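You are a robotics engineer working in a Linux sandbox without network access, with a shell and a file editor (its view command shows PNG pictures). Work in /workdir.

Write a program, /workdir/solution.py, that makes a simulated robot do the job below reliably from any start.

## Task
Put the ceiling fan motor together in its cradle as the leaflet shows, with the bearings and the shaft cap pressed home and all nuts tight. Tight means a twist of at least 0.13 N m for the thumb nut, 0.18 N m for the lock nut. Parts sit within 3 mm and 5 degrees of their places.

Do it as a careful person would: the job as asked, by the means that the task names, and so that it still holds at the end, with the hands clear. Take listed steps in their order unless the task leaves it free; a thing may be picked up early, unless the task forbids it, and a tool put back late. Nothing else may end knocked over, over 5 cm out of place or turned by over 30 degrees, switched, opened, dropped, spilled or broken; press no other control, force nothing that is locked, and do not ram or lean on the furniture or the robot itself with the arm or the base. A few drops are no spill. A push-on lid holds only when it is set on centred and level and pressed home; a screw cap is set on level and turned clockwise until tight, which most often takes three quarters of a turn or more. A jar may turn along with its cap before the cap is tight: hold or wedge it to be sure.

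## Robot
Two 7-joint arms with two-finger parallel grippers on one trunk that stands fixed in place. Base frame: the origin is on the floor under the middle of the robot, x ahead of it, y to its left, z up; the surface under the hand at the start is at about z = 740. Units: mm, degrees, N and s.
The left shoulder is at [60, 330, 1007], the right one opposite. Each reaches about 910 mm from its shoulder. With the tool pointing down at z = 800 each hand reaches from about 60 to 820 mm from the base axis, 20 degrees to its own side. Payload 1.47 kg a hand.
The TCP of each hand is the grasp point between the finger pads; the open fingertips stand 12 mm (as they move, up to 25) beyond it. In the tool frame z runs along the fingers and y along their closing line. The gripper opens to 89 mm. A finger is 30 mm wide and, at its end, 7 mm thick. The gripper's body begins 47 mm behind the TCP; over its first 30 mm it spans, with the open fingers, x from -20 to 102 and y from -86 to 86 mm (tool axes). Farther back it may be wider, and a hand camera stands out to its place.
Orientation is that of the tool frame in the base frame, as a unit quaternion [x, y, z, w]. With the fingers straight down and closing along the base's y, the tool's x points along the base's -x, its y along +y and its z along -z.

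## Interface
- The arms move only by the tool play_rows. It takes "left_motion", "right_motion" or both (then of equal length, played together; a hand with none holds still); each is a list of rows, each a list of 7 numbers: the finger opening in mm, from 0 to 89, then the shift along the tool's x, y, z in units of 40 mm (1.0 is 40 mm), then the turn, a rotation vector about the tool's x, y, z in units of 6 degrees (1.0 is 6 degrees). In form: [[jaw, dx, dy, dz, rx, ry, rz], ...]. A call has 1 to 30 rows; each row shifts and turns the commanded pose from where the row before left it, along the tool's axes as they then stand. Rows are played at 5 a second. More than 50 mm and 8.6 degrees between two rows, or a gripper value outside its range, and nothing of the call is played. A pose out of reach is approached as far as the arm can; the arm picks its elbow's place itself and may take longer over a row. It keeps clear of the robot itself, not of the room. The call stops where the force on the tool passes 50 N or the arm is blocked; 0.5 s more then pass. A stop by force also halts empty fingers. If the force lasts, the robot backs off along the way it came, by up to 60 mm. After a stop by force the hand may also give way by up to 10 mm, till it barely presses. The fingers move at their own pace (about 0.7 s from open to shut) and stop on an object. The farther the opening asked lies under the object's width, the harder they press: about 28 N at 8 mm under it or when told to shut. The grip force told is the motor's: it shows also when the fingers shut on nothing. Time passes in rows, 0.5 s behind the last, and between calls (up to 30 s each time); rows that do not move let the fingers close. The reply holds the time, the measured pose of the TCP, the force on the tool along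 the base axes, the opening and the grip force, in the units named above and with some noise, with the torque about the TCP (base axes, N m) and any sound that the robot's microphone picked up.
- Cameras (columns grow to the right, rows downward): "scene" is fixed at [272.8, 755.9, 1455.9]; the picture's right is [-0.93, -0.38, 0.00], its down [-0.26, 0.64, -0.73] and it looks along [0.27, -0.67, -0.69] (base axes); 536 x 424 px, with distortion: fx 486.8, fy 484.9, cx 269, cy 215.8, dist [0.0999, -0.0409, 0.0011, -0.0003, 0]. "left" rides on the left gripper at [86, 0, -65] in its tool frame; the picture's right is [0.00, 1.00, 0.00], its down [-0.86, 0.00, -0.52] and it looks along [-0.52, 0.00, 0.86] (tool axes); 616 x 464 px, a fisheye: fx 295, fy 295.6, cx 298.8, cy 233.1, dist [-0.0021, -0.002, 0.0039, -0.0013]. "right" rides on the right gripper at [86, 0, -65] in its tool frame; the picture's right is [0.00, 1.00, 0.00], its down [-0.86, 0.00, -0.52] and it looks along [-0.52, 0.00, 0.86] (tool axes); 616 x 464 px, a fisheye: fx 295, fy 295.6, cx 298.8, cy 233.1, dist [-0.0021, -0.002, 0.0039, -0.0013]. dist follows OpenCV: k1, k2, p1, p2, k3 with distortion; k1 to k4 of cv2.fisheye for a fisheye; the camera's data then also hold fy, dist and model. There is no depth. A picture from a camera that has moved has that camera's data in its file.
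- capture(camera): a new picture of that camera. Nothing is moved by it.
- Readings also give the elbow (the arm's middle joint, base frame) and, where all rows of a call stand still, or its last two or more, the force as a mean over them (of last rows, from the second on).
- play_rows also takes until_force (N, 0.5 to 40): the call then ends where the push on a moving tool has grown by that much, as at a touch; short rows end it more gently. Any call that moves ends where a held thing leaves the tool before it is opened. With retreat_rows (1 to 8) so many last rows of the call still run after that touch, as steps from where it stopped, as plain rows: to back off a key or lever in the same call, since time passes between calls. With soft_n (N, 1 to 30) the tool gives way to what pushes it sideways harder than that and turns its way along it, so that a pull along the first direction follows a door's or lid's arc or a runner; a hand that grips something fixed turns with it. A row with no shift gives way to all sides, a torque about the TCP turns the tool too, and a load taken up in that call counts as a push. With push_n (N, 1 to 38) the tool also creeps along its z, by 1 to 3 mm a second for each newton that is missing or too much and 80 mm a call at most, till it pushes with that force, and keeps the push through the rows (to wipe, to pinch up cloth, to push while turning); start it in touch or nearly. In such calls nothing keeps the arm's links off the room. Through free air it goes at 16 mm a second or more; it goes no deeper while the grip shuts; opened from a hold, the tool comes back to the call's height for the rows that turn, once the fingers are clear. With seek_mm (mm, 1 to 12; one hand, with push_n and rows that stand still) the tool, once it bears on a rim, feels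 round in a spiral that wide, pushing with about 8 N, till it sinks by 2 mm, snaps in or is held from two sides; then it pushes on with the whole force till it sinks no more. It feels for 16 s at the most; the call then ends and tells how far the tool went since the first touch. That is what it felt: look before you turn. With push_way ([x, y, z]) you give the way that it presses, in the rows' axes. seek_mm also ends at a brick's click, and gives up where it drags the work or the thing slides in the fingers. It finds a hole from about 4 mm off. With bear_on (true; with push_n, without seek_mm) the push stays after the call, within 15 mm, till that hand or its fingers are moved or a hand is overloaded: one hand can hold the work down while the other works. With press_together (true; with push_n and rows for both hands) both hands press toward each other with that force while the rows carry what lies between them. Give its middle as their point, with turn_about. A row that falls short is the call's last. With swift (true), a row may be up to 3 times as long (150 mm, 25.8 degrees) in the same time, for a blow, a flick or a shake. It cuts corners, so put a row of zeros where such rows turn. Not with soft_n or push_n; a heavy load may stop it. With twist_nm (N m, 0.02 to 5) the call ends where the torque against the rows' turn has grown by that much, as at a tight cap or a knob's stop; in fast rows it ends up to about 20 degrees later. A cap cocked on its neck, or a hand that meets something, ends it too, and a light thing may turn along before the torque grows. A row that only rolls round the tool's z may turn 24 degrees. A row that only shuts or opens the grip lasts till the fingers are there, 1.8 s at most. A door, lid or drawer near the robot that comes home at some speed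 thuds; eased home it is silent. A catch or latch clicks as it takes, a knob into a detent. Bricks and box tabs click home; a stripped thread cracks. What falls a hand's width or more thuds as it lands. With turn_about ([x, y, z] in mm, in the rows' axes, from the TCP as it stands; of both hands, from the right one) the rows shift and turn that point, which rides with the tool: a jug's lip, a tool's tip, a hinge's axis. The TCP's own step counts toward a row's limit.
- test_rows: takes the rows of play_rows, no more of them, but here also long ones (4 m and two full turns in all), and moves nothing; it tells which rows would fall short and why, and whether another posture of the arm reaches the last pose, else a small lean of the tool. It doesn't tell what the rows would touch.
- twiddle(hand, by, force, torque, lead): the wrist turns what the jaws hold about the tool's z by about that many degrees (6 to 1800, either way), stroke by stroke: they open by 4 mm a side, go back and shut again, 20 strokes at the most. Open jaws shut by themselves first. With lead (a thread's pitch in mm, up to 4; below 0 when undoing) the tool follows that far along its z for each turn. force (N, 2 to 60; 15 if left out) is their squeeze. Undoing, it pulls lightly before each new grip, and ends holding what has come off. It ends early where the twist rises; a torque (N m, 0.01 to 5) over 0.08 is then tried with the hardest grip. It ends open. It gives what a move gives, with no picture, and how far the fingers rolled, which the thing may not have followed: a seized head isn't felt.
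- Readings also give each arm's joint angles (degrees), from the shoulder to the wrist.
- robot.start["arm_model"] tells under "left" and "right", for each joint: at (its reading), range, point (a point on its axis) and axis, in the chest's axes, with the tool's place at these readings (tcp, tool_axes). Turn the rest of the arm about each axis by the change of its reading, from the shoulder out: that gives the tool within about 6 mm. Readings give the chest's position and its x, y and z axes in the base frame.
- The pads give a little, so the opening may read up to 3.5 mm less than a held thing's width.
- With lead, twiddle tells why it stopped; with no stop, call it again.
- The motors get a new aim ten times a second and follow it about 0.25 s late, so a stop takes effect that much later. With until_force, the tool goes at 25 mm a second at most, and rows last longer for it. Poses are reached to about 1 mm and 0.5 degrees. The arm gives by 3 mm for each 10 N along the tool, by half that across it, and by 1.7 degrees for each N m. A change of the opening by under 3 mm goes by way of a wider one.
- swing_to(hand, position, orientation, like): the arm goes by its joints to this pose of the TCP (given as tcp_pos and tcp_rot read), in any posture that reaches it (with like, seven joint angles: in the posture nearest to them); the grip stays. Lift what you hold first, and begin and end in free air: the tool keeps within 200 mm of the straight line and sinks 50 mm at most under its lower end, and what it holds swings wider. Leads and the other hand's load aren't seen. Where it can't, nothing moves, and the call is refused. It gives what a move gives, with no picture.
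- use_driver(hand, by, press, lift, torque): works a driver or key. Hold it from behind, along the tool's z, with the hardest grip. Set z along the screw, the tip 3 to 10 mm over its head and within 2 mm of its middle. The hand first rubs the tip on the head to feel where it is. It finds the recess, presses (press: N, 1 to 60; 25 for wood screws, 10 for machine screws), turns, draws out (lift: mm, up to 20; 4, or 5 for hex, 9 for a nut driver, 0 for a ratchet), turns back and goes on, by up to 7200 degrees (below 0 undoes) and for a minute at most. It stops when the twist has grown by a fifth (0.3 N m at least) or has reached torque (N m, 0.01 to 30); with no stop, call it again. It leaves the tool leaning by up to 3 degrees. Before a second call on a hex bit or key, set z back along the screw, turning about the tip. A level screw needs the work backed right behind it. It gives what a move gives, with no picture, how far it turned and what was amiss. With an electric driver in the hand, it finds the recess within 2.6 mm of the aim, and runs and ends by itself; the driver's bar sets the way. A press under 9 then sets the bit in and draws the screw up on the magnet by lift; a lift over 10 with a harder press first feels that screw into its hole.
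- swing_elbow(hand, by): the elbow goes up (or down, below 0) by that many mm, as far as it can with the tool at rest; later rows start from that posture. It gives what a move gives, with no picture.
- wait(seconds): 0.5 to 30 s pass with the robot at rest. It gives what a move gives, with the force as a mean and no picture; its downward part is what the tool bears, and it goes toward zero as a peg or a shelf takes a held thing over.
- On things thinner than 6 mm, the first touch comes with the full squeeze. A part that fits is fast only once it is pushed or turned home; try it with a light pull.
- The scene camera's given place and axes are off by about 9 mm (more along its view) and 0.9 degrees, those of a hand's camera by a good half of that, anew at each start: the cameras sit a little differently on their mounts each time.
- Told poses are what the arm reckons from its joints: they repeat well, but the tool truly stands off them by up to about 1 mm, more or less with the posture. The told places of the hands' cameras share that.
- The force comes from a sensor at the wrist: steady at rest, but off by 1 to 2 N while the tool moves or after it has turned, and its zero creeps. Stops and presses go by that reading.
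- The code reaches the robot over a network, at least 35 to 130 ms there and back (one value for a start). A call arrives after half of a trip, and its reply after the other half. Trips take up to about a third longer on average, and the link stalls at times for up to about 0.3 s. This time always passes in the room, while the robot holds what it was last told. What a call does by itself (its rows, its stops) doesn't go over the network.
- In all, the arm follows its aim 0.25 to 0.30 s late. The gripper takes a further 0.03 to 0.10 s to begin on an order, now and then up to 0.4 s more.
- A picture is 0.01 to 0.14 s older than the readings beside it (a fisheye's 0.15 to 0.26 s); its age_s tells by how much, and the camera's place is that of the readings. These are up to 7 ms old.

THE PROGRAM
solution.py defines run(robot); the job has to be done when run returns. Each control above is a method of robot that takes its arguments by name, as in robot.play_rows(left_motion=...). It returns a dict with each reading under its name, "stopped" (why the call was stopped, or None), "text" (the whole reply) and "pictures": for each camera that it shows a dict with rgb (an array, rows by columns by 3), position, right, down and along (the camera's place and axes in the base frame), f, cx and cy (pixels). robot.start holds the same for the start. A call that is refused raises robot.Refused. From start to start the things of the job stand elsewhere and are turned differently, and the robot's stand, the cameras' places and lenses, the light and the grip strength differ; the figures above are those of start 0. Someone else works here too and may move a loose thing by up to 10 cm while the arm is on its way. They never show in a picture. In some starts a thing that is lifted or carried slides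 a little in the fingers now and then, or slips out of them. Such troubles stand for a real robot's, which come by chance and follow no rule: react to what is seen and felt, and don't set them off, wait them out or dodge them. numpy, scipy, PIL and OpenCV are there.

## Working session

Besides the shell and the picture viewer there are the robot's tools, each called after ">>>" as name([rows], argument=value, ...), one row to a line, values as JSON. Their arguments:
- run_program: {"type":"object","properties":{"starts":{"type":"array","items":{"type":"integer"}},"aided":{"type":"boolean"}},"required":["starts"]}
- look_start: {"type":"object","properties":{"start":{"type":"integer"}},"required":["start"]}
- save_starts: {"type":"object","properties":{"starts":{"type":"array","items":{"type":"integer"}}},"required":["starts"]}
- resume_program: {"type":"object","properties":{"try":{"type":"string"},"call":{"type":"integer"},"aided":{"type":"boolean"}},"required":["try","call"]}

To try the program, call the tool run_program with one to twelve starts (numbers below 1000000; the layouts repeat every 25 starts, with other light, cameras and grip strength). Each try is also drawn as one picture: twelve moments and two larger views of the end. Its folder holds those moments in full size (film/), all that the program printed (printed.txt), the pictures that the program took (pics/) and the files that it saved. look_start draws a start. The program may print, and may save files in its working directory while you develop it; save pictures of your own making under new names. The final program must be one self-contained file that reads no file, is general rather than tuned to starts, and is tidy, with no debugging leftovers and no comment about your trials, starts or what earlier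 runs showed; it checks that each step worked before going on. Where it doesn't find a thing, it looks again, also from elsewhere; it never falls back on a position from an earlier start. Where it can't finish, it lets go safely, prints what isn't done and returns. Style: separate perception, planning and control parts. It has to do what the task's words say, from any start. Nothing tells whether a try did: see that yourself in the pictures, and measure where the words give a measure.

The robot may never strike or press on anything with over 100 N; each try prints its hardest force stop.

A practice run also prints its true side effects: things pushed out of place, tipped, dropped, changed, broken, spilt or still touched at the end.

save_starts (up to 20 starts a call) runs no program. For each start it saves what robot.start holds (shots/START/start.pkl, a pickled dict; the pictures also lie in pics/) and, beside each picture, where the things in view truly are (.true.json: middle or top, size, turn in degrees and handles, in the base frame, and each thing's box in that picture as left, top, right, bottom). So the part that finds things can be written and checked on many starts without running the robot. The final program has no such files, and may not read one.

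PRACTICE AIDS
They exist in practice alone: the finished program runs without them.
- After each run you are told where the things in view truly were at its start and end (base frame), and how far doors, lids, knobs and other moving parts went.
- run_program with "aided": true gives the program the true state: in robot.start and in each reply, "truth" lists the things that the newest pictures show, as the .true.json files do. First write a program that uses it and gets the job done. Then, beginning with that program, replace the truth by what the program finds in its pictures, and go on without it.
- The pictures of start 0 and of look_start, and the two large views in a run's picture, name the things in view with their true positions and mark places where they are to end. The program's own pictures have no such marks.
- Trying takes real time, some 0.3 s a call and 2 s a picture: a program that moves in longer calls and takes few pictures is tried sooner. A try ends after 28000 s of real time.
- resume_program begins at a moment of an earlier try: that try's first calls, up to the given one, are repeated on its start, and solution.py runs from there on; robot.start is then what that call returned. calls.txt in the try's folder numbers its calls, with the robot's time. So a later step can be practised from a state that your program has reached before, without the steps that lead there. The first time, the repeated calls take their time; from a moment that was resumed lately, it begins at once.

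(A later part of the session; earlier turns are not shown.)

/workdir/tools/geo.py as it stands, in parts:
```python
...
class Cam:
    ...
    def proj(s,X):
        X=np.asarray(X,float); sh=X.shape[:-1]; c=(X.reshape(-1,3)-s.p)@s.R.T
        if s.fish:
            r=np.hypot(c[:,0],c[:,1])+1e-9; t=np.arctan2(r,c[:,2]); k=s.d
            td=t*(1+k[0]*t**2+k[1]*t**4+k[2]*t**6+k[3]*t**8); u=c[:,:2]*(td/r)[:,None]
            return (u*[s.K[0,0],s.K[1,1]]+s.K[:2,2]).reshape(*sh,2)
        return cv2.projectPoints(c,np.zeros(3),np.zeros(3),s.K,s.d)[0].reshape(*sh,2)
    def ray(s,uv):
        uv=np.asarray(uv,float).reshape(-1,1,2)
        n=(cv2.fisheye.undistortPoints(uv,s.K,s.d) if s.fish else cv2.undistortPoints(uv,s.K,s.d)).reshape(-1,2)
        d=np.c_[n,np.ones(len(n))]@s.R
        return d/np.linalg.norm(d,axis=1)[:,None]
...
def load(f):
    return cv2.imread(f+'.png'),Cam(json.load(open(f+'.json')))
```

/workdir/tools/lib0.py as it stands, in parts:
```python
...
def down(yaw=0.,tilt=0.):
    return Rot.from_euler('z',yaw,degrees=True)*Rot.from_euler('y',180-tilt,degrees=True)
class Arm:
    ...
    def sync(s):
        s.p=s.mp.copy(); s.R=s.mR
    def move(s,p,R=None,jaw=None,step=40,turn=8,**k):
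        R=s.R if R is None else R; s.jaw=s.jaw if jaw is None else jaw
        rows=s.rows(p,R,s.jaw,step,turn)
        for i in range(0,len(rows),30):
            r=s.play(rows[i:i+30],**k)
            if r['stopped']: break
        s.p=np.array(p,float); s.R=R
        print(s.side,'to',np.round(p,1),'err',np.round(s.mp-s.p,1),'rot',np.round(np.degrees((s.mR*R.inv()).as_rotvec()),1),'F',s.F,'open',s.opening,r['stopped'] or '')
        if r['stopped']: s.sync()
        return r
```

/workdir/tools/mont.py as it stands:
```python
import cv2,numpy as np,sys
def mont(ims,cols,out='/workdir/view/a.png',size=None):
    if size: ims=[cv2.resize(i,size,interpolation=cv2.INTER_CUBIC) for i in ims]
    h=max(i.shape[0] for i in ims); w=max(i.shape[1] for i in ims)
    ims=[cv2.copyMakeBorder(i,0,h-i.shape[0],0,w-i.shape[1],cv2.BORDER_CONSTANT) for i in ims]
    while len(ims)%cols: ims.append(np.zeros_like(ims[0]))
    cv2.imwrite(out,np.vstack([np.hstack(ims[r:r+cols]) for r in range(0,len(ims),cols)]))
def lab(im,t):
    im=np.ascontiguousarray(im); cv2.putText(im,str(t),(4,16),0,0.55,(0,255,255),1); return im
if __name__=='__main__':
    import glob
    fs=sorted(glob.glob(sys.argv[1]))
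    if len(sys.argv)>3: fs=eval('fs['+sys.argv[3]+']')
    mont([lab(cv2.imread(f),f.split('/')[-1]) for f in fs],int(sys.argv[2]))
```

View /workdir/view/a.png

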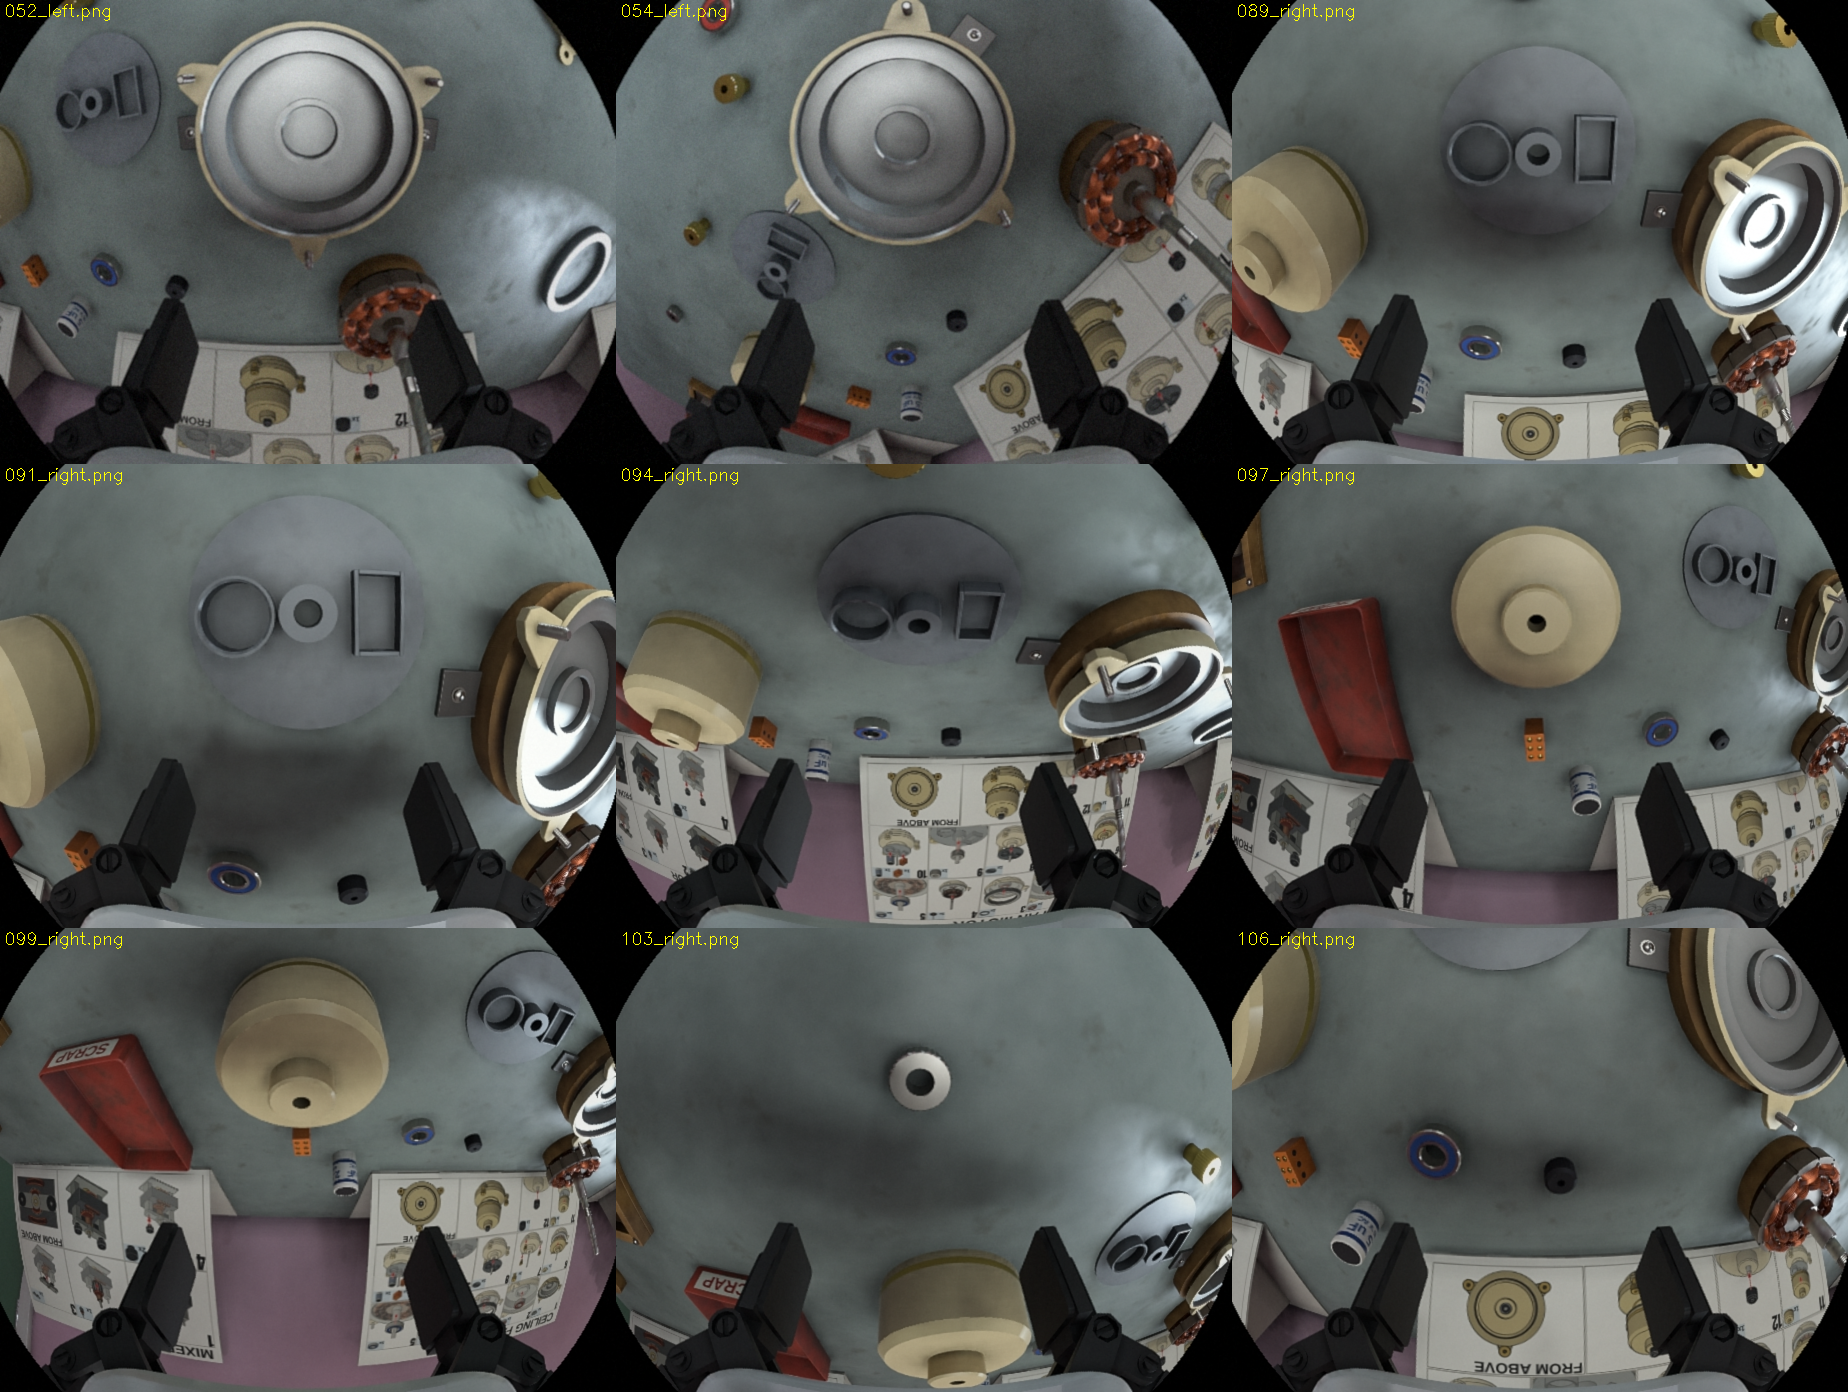

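```bash
cd /workdir; python3 - <<'E'
s=open('tools/lib0.py').read()
s=s.replace("        if r['stopped']: s.sync()\n","        if r['stopped'] or np.linalg.norm(s.mp-s.p)>4 or (s.mR*R.inv()).magnitude()>0.03:\n            print('   SHORT:',r['text'].split('\\n')[-1][:400]); s.sync()\n")
open('tools/lib0.py','w').write(s)
E
cat tools/lib0.py > solution.py; cat >> solution.py <<'E'
def run(robot):
    L=Arm(robot,'left'); Rr=Arm(robot,'right')
    Rr.move([400,-400,1050],down())
    def look(c,yaw,tilt,d,name,A=L):
        R=down(yaw,tilt); ax2=R.apply([-0.25,0,0.968])
        cam=np.array(c)-ax2*d
        A.move(cam-R.apply([86,0,-65]),R)
        r=robot.capture(camera=A.side); print('PIC',name,yaw,tilt,d)
    L.move([500,150,950],down())
    for yaw in (0,60,120,180,120,60):
        look([591,70,775],yaw,0,215,'cover')
    L.move([500,150,950],down())
    look([420,312,765],0,0,170,'top')
    look([420,312,765],0,40,170,'top')
    L.move([600,350,950],down())
    look([711,403,748],0,10,160,'ring')
    look([711,403,748],0,40,180,'ring')
    L.move([550,200,980],down(0,40))
    look([725,140,850],-15,55,190,'stator')
    look([725,140,850],-15,70,170,'stator')
    look([725,140,800],-15,55,170,'stator')
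    L.move([550,200,980],down(0,40))
    L.move([450,150,900],down())
    look([416,85,745],0,0,120,'red')
    look([477,139,752],0,0,120,'nut')
    look([477,139,752],0,45,140,'nut')
    L.move([450,150,900],down(0,45))
    look([591,70,775],0,50,170,'cover')
    L.move([400,300,1000],down())
    Rr.move([550,-150,950],down())
    look([735,-220,760],0,25,150,'term',Rr)
    look([710,-90,750],0,25,130,'term',Rr)
    Rr.move([550,-150,950],down())
E
```

```text
(no output)
```

>>> run_program(starts=[0])

```text
start 0: the program ran to its end; ended at 57 s after 49 calls; force stops 0; side effects: none; picture: runs/005_start0/film.png
truly, at the start (base frame, mm): rotor ring middle [711.0, 403.0, 748.0], turned -102.0 degrees; wound fan stator middle [725.0, 140.0, 825.0], turned -90.0 degrees; top cover middle [420.0, 312.0, 760.0], turned 12.0 degrees; capacitor carrier middle [548.0, -84.0, 748.0], turned -87.0 degrees; round capacitor middle [763.0, -196.0, 762.0], turned -70.0 degrees; terminal block middle [709.0, -244.0, 752.0], turned 94.0 degrees; canopy middle [589.0, -246.0, 774.0], turned -95.0 degrees; thumb nut middle [462.0, 43.0, 752.0], turned 96.0 degrees; thumb nut middle [477.0, 139.0, 752.0], turned 152.0 degrees; thumb nut middle [463.0, -92.0, 752.0], turned 140.0 degrees; red bearing middle [416.0, 85.0, 745.0], turned -180.0 degrees; blue bearing middle [703.0, -126.0, 745.0], turned 5.0 degrees; lock nut middle [432.0, -272.0, 747.0], turned -127.0 degrees; shaft cap middle [718.0, -49.0, 747.0], turned -34.0 degrees; bottom cover middle [591.0, 70.0, 771.0], turned -90.0 degrees; black knob nut middle [502.0, -520.0, 858.0], turned -90.0 degrees
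truly, at the end (base frame, mm): rotor ring middle [711.0, 403.0, 748.0], turned -102.0 degrees; wound fan stator middle [725.0, 140.0, 825.0], turned -90.0 degrees; top cover middle [420.0, 312.0, 760.0], turned 12.0 degrees; capacitor carrier middle [548.0, -84.0, 748.0], turned -87.0 degrees; round capacitor middle [763.0, -196.0, 762.0], turned -70.0 degrees; terminal block middle [709.0, -244.0, 752.0], turned 94.0 degrees; canopy middle [589.0, -246.0, 774.0], turned -95.0 degrees; thumb nut middle [462.0, 43.0, 752.0], turned 96.0 degrees; thumb nut middle [477.0, 139.0, 752.0], turned 152.0 degrees; thumb nut middle [463.0, -92.0, 752.0], turned 140.0 degrees; red bearing middle [416.0, 85.0, 745.0], turned -180.0 degrees; blue bearing middle [703.0, -126.0, 745.0], turned 5.0 degrees; lock nut middle [432.0, -272.0, 747.0], turned -127.0 degrees; shaft cap middle [718.0, -49.0, 747.0], turned -34.0 degrees; bottom cover middle [591.0, 70.0, 771.0], turned -90.0 degrees; nylon spacer middle [507.0, 505.0, 746.0], turned -90.0 degrees
 
PIC cover 120 0 215
left to [607.1  97.9 918.1] err [-0.1  0.1  0.4] rot [ 0.2  0.1 -0.1] F [-0.2  0.2 -0.2] open 88.8 
PIC cover 60 0 215
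left to [500 150 950] err [ 0.  -0.6  0.4] rot [-0.2 -0.1 -0.1] F [ 0.   0.2 -0.3] open 88.8 
left to [463.5 312.  864.6] err [-0.2  0.3  0.6] rot [-0.3  0.   0.1] F [-0.1  0.1 -0.2] open 88.8 
PIC top 0 0 170
left to [389.3 312.  869.2] err [-0.9 -0.2  0.1] rot [-0.   0.1  0.1] F [0.4 0.5 0. ] open 88.8 
PIC top 0 40 170
left to [600 350 950] err [ 0.4 -0.2 -0.3] rot [0.  0.1 0. ] F [-0.3  0.4 -0.2] open 88.8 
left to [740.7 403.  844.5] err [ 0.  -0.8  0.1] rot [ 0.2  0.2 -0.1] F [ 0.1 -0.1  0.3] open 88.8 
PIC ring 0 10 160
left to [672.2 403.  858. ] err [-0.3  0.   0.2] rot [ 0.1 -0.1 -0.1] F [0.2 0.  0.1] open 88.8 
PIC ring 0 40 180
left to [550 200 980] err [-1.1 -0.5  0.5] rot [ 0.1 -0.1  0. ] F [ 0.4 -0.1 -0.1] open 88.8 
left to [652.2 159.5 949.7] err [-0.8 -0.8  0.8] rot [ 0. -0. -0.] F [ 0.6  0.1 -0.5] open 88.8 
PIC stator -15 55 190
left to [649.  160.4 924.9] err [-0.6  0.5  0.7] rot [-0.   0.5 -0.3] F [0.2 0.1 0.1] open 88.8 
PIC stator -15 70 170
left to [670.3 154.7 892.7] err [-0.1 -0.7  0.7] rot [ 0.1 -0.1 -0.2] F [0.4 0.4 0.1] open 88.8 
PIC stator -15 55 170
left to [550 200 980] err [-0.5 -0.5  0.1] rot [-0.2  0.   0.2] F [ 0.2 -0.1  0. ] open 88.8 
left to [450 150 900] err [-0.3 -0.1  0.7] rot [ 0.1 -0.1  0. ] F [0.1 0.4 0. ] open 88.8 
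left to [472.   85.  796.2] err [-0.9  0.2  0.3] rot [ 0.1 -0.1  0. ] F [-0.1  0.2  0. ] open 88.8 
PIC red 0 0 120
left to [533.  139.  803.2] err [-0.8 -0.2  0.6] rot [0. 0. 0.] F [ 0.2  0.  -0.6] open 88.8 
PIC nut 0 0 120
left to [463.2 139.  837.9] err [-0.4  0.7  0.5] rot [-0.2 -0.  -0.2] F [0.1 0.3 0. ] open 88.8 
PIC nut 0 45 140
left to [450 150 900] err [-0.5  0.8  0.3] rot [ 0.1 -0.2 -0.2] F [0.  0.  0.1] open 88.8 
left to [542.7  70.  872.3] err [-0.6  0.2  0.4] rot [ 0.  -0.1  0. ] F [0.4 0.2 0. ] open 88.8 
PIC cover 0 50 170
left to [ 400  300 1000] err [-0.6  0.5  0.8] rot [-0.1 -0.3 -0.3] F [ 0.   0.1 -0.3] open 88.8 
right to [ 550 -150  950] err [ 0.7 -0.3  0.6] rot [-0.1  0.2 -0. ] F [0.4 0.6 0.2] open 88.8 
right to [ 745.1 -220.   853.2] err [-0.1 -0.3 -0.4] rot [ 0.   0.  -0.1] F [0.  0.  0.3] open 88.8 
PIC term 0 25 150
right to [732.8 -90.  827.7] err [ 0.  -0.4 -0.3] rot [-0.1  0.  -0. ] F [-0.1  0.3  0.1] open 88.8 
PIC term 0 25 130
right to [ 550 -150  950] err [ 0.5 -0.9 -1.1] rot [-0.1 -0.3 -0. ] F [ 0.1  0.5 -0.3] open 88.8
```

```bash
cd /workdir; ls runs/005_start0/pics/*.png | xargs -n1 basename | tr '\n' ' '; python3 - <<'E'
import sys,glob; sys.path.insert(0,'/workdir/tools')
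from mont import *
l=sorted(glob.glob('/workdir/runs/005_start0/pics/*left.png')); r=sorted(glob.glob('/workdir/runs/005_start0/pics/*right.png'))
fs=[l[8],l[10],l[11],l[12],l[13],l[15],l[16],l[17],r[1]]
mont([lab(cv2.imread(f)[::-1,::-1],f.split('/')[-1]) for f in fs],3)
E
```

```text
000_left.png 000_right.png 000_scene.png 004_left.png 007_left.png 009_left.png 011_left.png 014_left.png 016_left.png 020_left.png 022_left.png 026_left.png 028_left.png 032_left.png 034_left.png 036_left.png 041_left.png 043_left.png 045_left.png 049_left.png 054_right.png 056_right.png 
```

View /workdir/view/a.png

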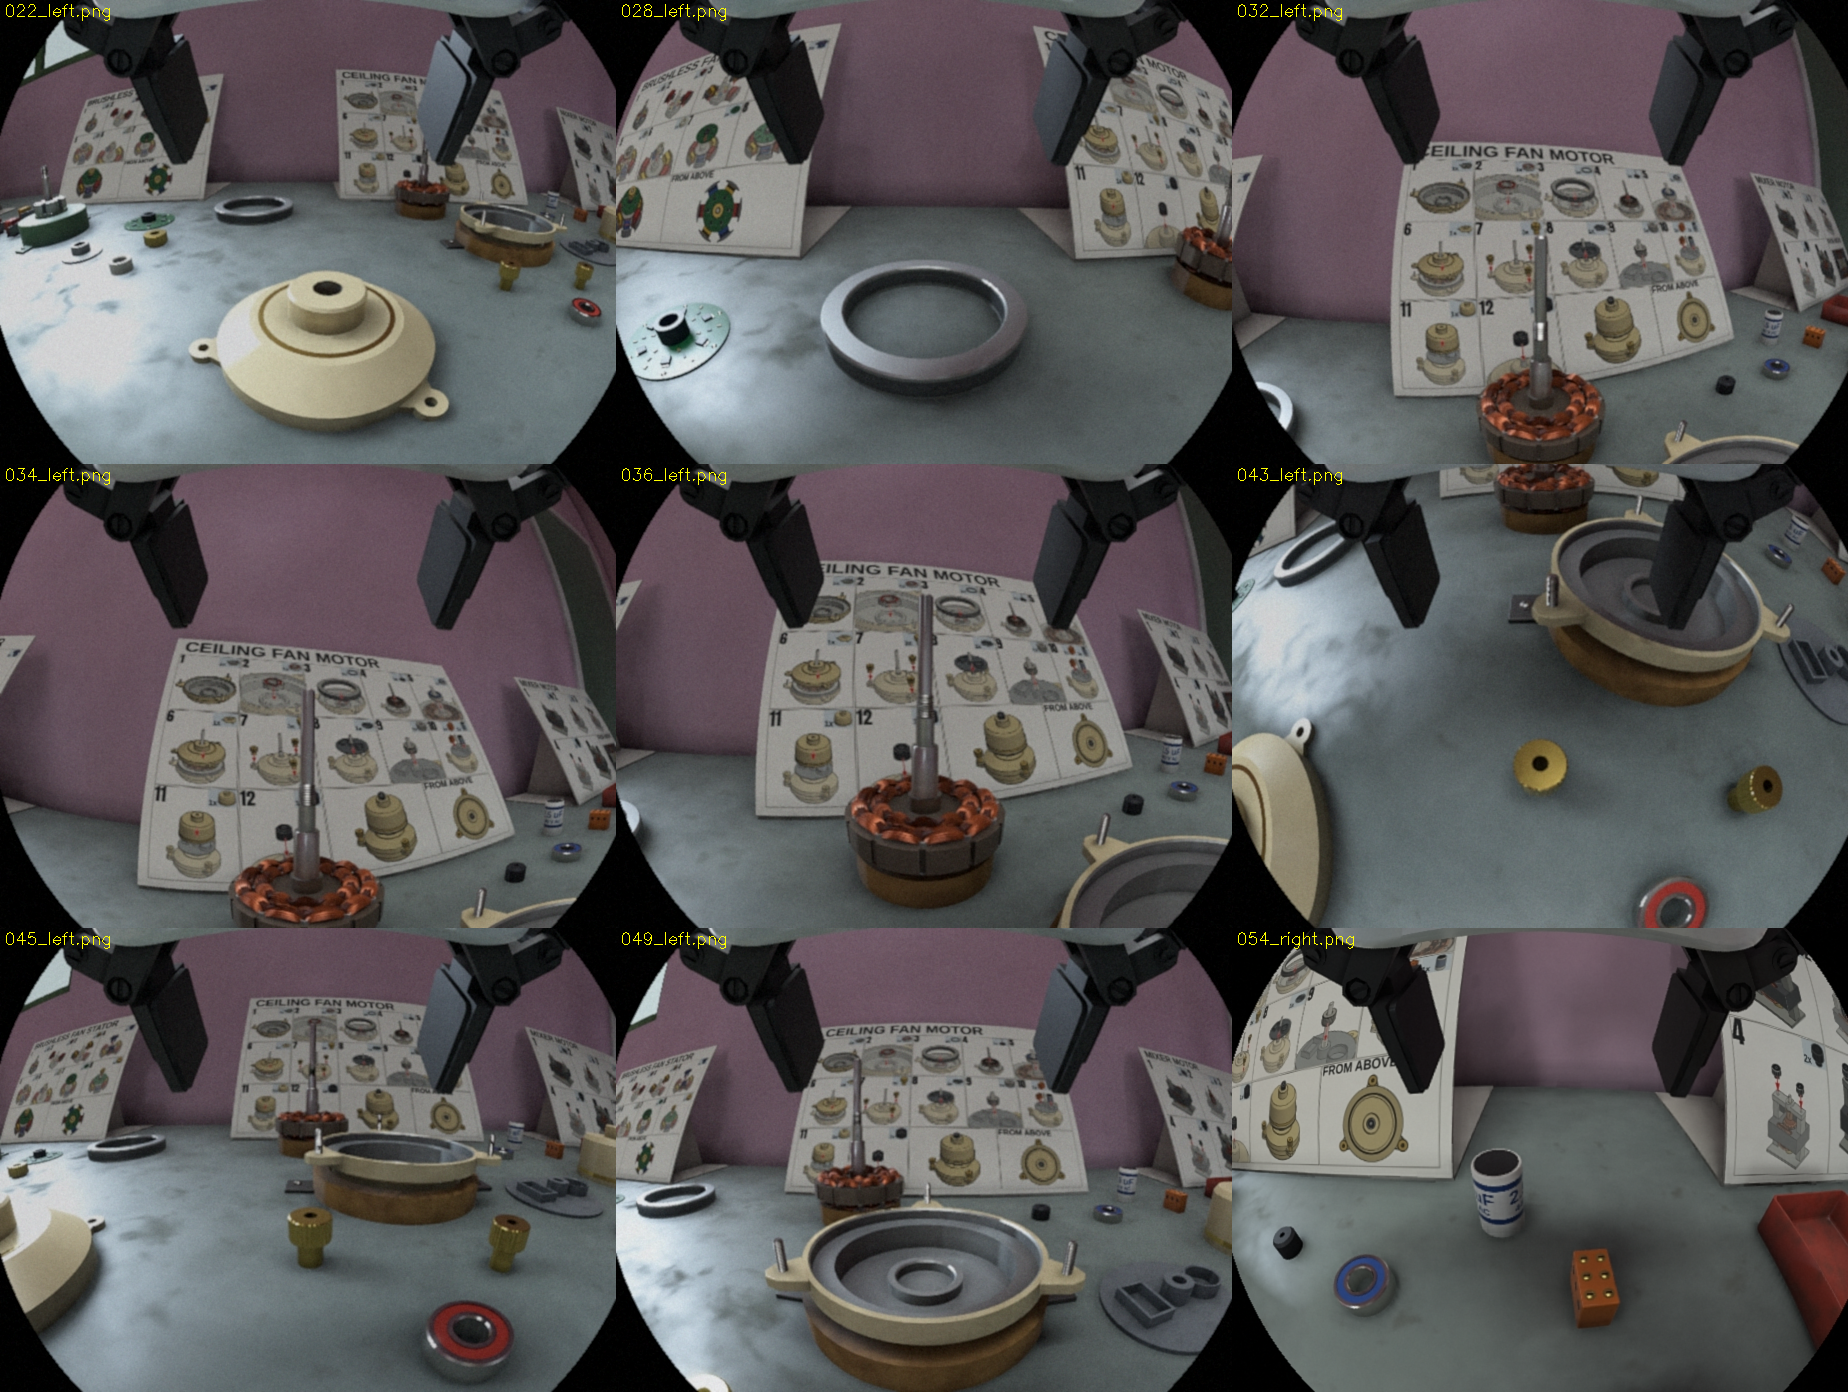

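```bash
cd /workdir; cat >> tools/geo.py <<'E'
import copy
def corrected(c,x):
    """x: translation (mm) and rotation (deg) in the camera's own axes"""
    c2=copy.copy(c); c2.p=c.p+np.asarray(x[:3])@c.R; c2.R=Rot.from_rotvec(np.radians(x[3:6])).as_matrix().T@c.R
    return c2
def sift_cal(files,verbose=True):
    from scipy.optimize import least_squares
    S=cv2.SIFT_create(contrastThreshold=0.01); D=[]
    for f in files:
        im,c=load(f); g=cv2.cvtColor(im,cv2.COLOR_BGR2GRAY); g=cv2.resize(g,None,fx=2,fy=2,interpolation=cv2.INTER_CUBIC)
        k,d=S.detectAndCompute(g,None); uv=(np.array([p.pt for p in k])+0.5)/2-0.5
        ok=(np.hypot(uv[:,0]-c.K[0,2],uv[:,1]-c.K[1,2])<290)
        D.append((c,c.ray(uv[ok])@c.R.T,d[ok]))
    M=[]; bf=cv2.BFMatcher()
    def res(x,M):
        cs=[corrected(d[0],x) for d in D]; out=[]
        for i,j,a,b in M:
            ra=a@cs[i].R; rb=b@cs[j].R; t=cs[j].p-cs[i].p; t=t/np.linalg.norm(t)
            na=np.cross(t,ra); nb=np.cross(t,rb)
            out.append(295*np.sum(na*rb,1)/np.sqrt(np.sum(na**2,1)+np.sum(nb**2,1)))
        return out
    for i in range(len(D)):
        for j in range(i+1,len(D)):
            if np.linalg.norm(D[i][0].p-D[j][0].p)<15: continue
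            m=[a for a,b in bf.knnMatch(D[i][2],D[j][2],k=2) if a.distance<0.7*b.distance]
            if len(m)<8: continue
            a=D[i][1][[q.queryIdx for q in m]]; b=D[j][1][[q.trainIdx for q in m]]
            r=res(np.zeros(6),[(i,j,a,b)])[0]; ok=abs(r)<14
            if ok.sum()>5: M.append((i,j,a[ok],b[ok]))
    x=np.zeros(6)
    for sc in (4,2,0.7,0.4):
        x=least_squares(lambda x:np.concatenate(res(x,M)),x,loss='cauchy',f_scale=sc).x
    r=np.concatenate(res(x,M))
    if verbose: print(np.round(x,2),len(r),np.median(abs(r)))
    return x
E
python3 - <<'E'
import sys,glob; sys.path.insert(0,'/workdir/tools')
from geo import *
l=[f[:-4] for f in sorted(glob.glob('/workdir/runs/005_start0/pics/*left.png'))]
sift_cal(l)
sift_cal(l[:7])
l=[f[:-4] for f in sorted(glob.glob('/workdir/runs/004_start0/pics/*left.png'))]
sift_cal(l)
l=[f[:-4] for f in sorted(glob.glob('/workdir/runs/00[45]_start0/pics/*right.png'))]
sift_cal(l[1:])
E
```

```text
[-1.89 -1.81  2.27  0.14 -0.25 -0.43] 7407 0.4169120081133369
[ -1.26 -30.15  52.21   0.14  -0.16  -0.85] 956 0.4460304457167863
[-1.81 -1.76 -1.65  0.12 -0.07 -0.53] 2532 0.765011055721944
[-30.47  -0.7   -1.54  -0.28   0.35  -0.89] 4016 0.48980026195948834
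```

```bash
cd /workdir; cat >> tools/geo.py <<'E'
def section(im,c,xy,r,z0,z1,s=6,grid=10):
    d=np.array([xy[0]-c.p[0],xy[1]-c.p[1],0]); d/=np.linalg.norm(d); u=np.array([d[1],-d[0],0])
    a=np.arange(-r,r,1/s); z=np.arange(z1,z0,-1/s)
    P=np.array([xy[0],xy[1],0])+a[None,:,None]*u+z[:,None,None]*np.array([0,0,1.])
    m=c.proj(P).astype(np.float32); o=cv2.remap(im,m[...,0],m[...,1],cv2.INTER_CUBIC)
    o=np.clip(255*(o/255.)**0.75,0,255).astype(np.uint8); o2=o.copy()
    for zz in range(int(np.ceil(z0/grid))*grid,int(z1),grid):
        y=int(round((z1-zz)*s)); cv2.line(o2,(0,y),(o.shape[1],y),(0,255,255),1); cv2.putText(o,str(zz),(0,y-2),0,0.4,(0,255,255),1); cv2.putText(o2,str(zz),(0,y-2),0,0.4,(0,255,255),1)
    for aa in range(-int(r//grid)*grid,int(r)+1,grid):
        x=int(round((aa+r)*s)); cv2.line(o2,(x,0),(x,o.shape[0]),(0,255,255),1)
    return cv2.addWeighted(o,0.75,o2,0.25,0)
def ortho(im,c,xy,z,r,s=4):
    a=np.arange(-r,r,1/s)
    P=np.stack(np.broadcast_arrays(xy[0]-a[:,None],xy[1]-a[None,:],z),-1)
    m=c.proj(P).astype(np.float32); return cv2.remap(im,m[...,0],m[...,1],cv2.INTER_CUBIC)
E
python3 - <<'E'
import sys,glob; sys.path.insert(0,'/workdir/tools')
from geo import *; from mont import *
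x=[-1.89,-1.81,2.27,0.14,-0.25,-0.43]
def L(n):
    im,c=load('/workdir/runs/005_start0/pics/%03d_left'%n); return im,corrected(c,x)
a=section(*L(36),(725,140),55,735,910)
b=section(*L(34),(725,140),35,735,910)
c=section(*L(49),(591,70),85,735,810)
d=section(*L(22),(420,312),85,730,800)
e=section(*L(45),(477,139),20,735,775,s=10,grid=5)
cd=np.vstack([c,d]); cd=cv2.copyMakeBorder(cd,0,a.shape[0]-cd.shape[0],0,0,0)
cv2.imwrite('/workdir/view/a.png',np.hstack([a,cd]))
cv2.imwrite('/workdir/view/b.png',e)
E
```

```text
(no output)
```

View /workdir/view/a.png

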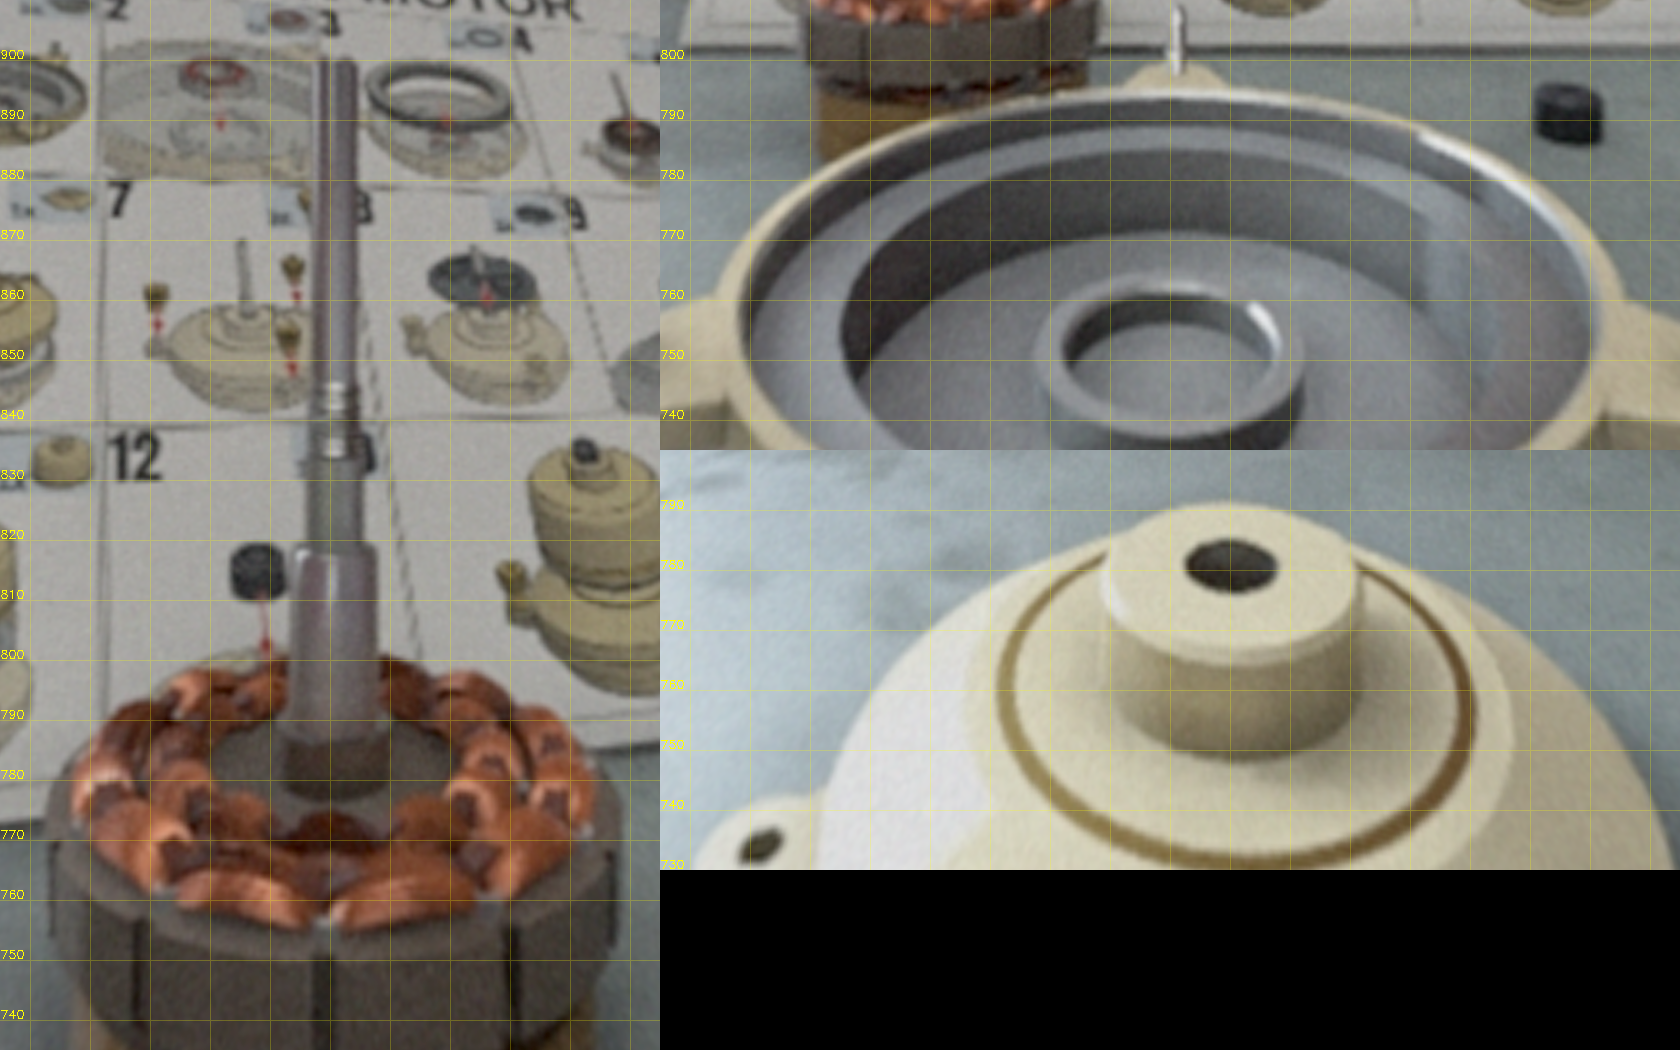

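```bash
cd /workdir; cat > tools/circ.py <<'E'
from geo import *
from scipy.optimize import least_squares
from scipy.ndimage import map_coordinates
def prep(im): return cv2.GaussianBlur(np.sqrt(im.astype(np.float32)+8),(0,0),0.8)
def pts(c,r,z,a): return np.c_[c[0]+r*np.cos(a),c[1]+r*np.sin(a),np.full(len(a),z)]
def edges(g,cam,c,r,z,L,n=90,arc=None):
    a=np.linspace(0,2*np.pi,n,endpoint=False)
    if arc:
        b=np.arctan2(cam.p[1]-c[1],cam.p[0]-c[0]); k=np.cos(a-b); a=a[k>0.0] if arc=='near' else a[k<0.0]
    p=cam.proj(pts(c,r,z,a)); t=cam.proj(pts(c,r,z,a+0.01))-p; t/=np.linalg.norm(t,axis=1)[:,None]; nn=np.c_[t[:,1],-t[:,0]]
    s=np.arange(-L-0.5,L+0.51,0.25); q=(p[:,None]+s[None,:,None]*nn[:,None]).astype(np.float32)
    v=cv2.remap(g,q[...,0],q[...,1],cv2.INTER_CUBIC); d=np.linalg.norm(v[:,4:]-v[:,:-4],axis=2); s=s[2:-2]
    i=d.argmax(1); ok=(i>0)&(i<len(s)-1)&(d.max(1)>0.12)&(p[:,0]>3)&(p[:,0]<612)&(p[:,1]>3)&(p[:,1]<460)
    return a[ok],(p+s[i][:,None]*nn)[ok],nn[ok],np.minimum(d.max(1)[ok],0.6)/0.6
def fit(files,objs,x0,fitx=True,Ls=(3,2,1.5,1.5),draw=None):
    """objs: list of dict(c=[x,y],circ=[[r,z,arc,fixz]],views=[idx])"""
    V=[load(f) for f in files]; G=[prep(v[0]) for v in V]; x=np.array(x0,float)
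    def pack(): return np.r_[x,np.concatenate([np.r_[o['c'],np.array([k[:2] for k in o['circ']]).ravel()] for o in objs])]
    def unpack(p):
        i=6; out=[]
        for o in objs:
            n=len(o['circ']); out.append((p[i:i+2],p[i+2:i+2+2*n].reshape(n,2))); i+=2+2*n
        return p[:6],out
    p=pack(); p0=p.copy(); W=np.full(len(p),0.02); W[:6]=0.02 if fitx else 1000
    i=6
    for o in objs:
        i+=2
        for k in o['circ']:
            if len(k)>3: W[i+1]=1000
            i+=2
    for L in Ls:
        x,O=unpack(p); M=[]
        for j,o in enumerate(objs):
            for v in o['views']:
                for k in range(len(o['circ'])):
                    M.append((j,v,k,*edges(G[v],corrected(V[v][1],x),O[j][0],*O[j][1][k],L,arc=o['circ'][k][2])))
        def res(p,split=False):
            x,O=unpack(p); cs=[corrected(v[1],x) for v in V]
            r=[w*np.sum((cs[v].proj(pts(O[j][0],*O[j][1][k],a))-q)*nn,1) for j,v,k,a,q,nn,w in M]
            return r if split else np.concatenate(r+[(p-p0)*W])
        p=least_squares(res,p,loss='cauchy',f_scale=0.4).x
    x,O=unpack(p); print('x',np.round(x,2)); r=res(p,True)
    for j,o in enumerate(objs):
        print(o['name'],np.round(O[j][0],2))
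        for k,cz in enumerate(O[j][1]):
            e=np.concatenate([ri for ri,m in zip(r,M) if m[0]==j and m[2]==k]); print('   r %.2f z %.2f  n %d med %.2f'%(*cz,len(e),np.median(abs(e))))
    ims=[]
    for j,o in enumerate(objs):
        for v in o['views'][:draw or 0]:
            cam=corrected(V[v][1],x); a=np.linspace(0,6.283,40); P=[cam.proj(pts(O[j][0],*cz,a)) for cz in O[j][1]]
            A=np.vstack(P); m=(A.min(0)+A.max(0))/2; h=(A.max(0)-A.min(0)).max()*0.6+12; s=230/h
            T=np.array([[s,0,230-s*m[0]],[0,s,230-s*m[1]]]); im=cv2.warpAffine(V[v][0],T,(460,460),flags=cv2.INTER_CUBIC)
            im=np.clip(255*(im/255.)**0.75,0,255).astype(np.uint8)
            for q in A: cv2.circle(im,tuple(np.int32((T@np.r_[q,1])*16)),14,(0,255,0),-1,cv2.LINE_AA,4)
            ims.append(im)
    return x,O,ims
E
python3 - <<'E'
import sys,glob; sys.path.insert(0,'/workdir/tools')
from circ import *; from mont import *
x=[-1.89,-1.81,2.27,0.14,-0.25,-0.43]
ns=[4,7,9,11,14,16,20,22,26,28,41,43,45,49]
files=['/workdir/runs/005_start0/pics/%03d_left'%n for n in ns]+['/workdir/runs/004_start0/pics/%03d_left'%n for n in (52,54)]
objs=[dict(name='cover',c=[591,70],circ=[[64,776,'far'],[61,776,None],[50,768,None],[16.5,759,None]],views=[13,0,1,2,3,4,14,15]),
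dict(name='top',c=[420,312],circ=[[7.8,780,None,1],[20,780,None],[40,763,'near']],views=[6,7]),
dict(name='ring',c=[711,403],circ=[[60,756,None,1],[47.5,756,None]],views=[8,9]),
dict(name='red',c=[416,85],circ=[[6,750,None],[13.5,750,None],[8.5,750,None]],views=[10,12]),
dict(name='nut',c=[477,139],circ=[[3,765,None],[9.5,765,None]],views=[11,12]),
]
x,O,ims=fit(files,objs,x,Ls=(5,4,3,2,2,1.5),draw=2)
mont(ims,4)
E
```

```text
x [-7.01 -1.07  2.32 -0.03  1.18 -0.74]
cover [583.94  69.03]
   r 63.79 z 778.70  n 249 med 0.49
   r 59.93 z 780.35  n 437 med 0.61
   r 48.79 z 769.61  n 376 med 0.30
   r 16.94 z 758.79  n 524 med 0.48
top [420.11 311.89]
   r 10.57 z 780.00  n 75 med 0.40
   r 17.79 z 779.09  n 71 med 0.29
   r 40.28 z 766.28  n 30 med 0.28
ring [712.17 402.46]
   r 59.74 z 756.00  n 143 med 0.40
   r 47.11 z 755.20  n 150 med 0.48
red [416.3   82.94]
   r 6.13 z 751.94  n 173 med 0.33
   r 12.72 z 754.08  n 136 med 0.24
   r 8.71 z 752.61  n 166 med 0.29
nut [478.18 135.81]
   r 2.68 z 765.65  n 180 med 0.21
   r 9.30 z 765.56  n 157 med 0.37
```

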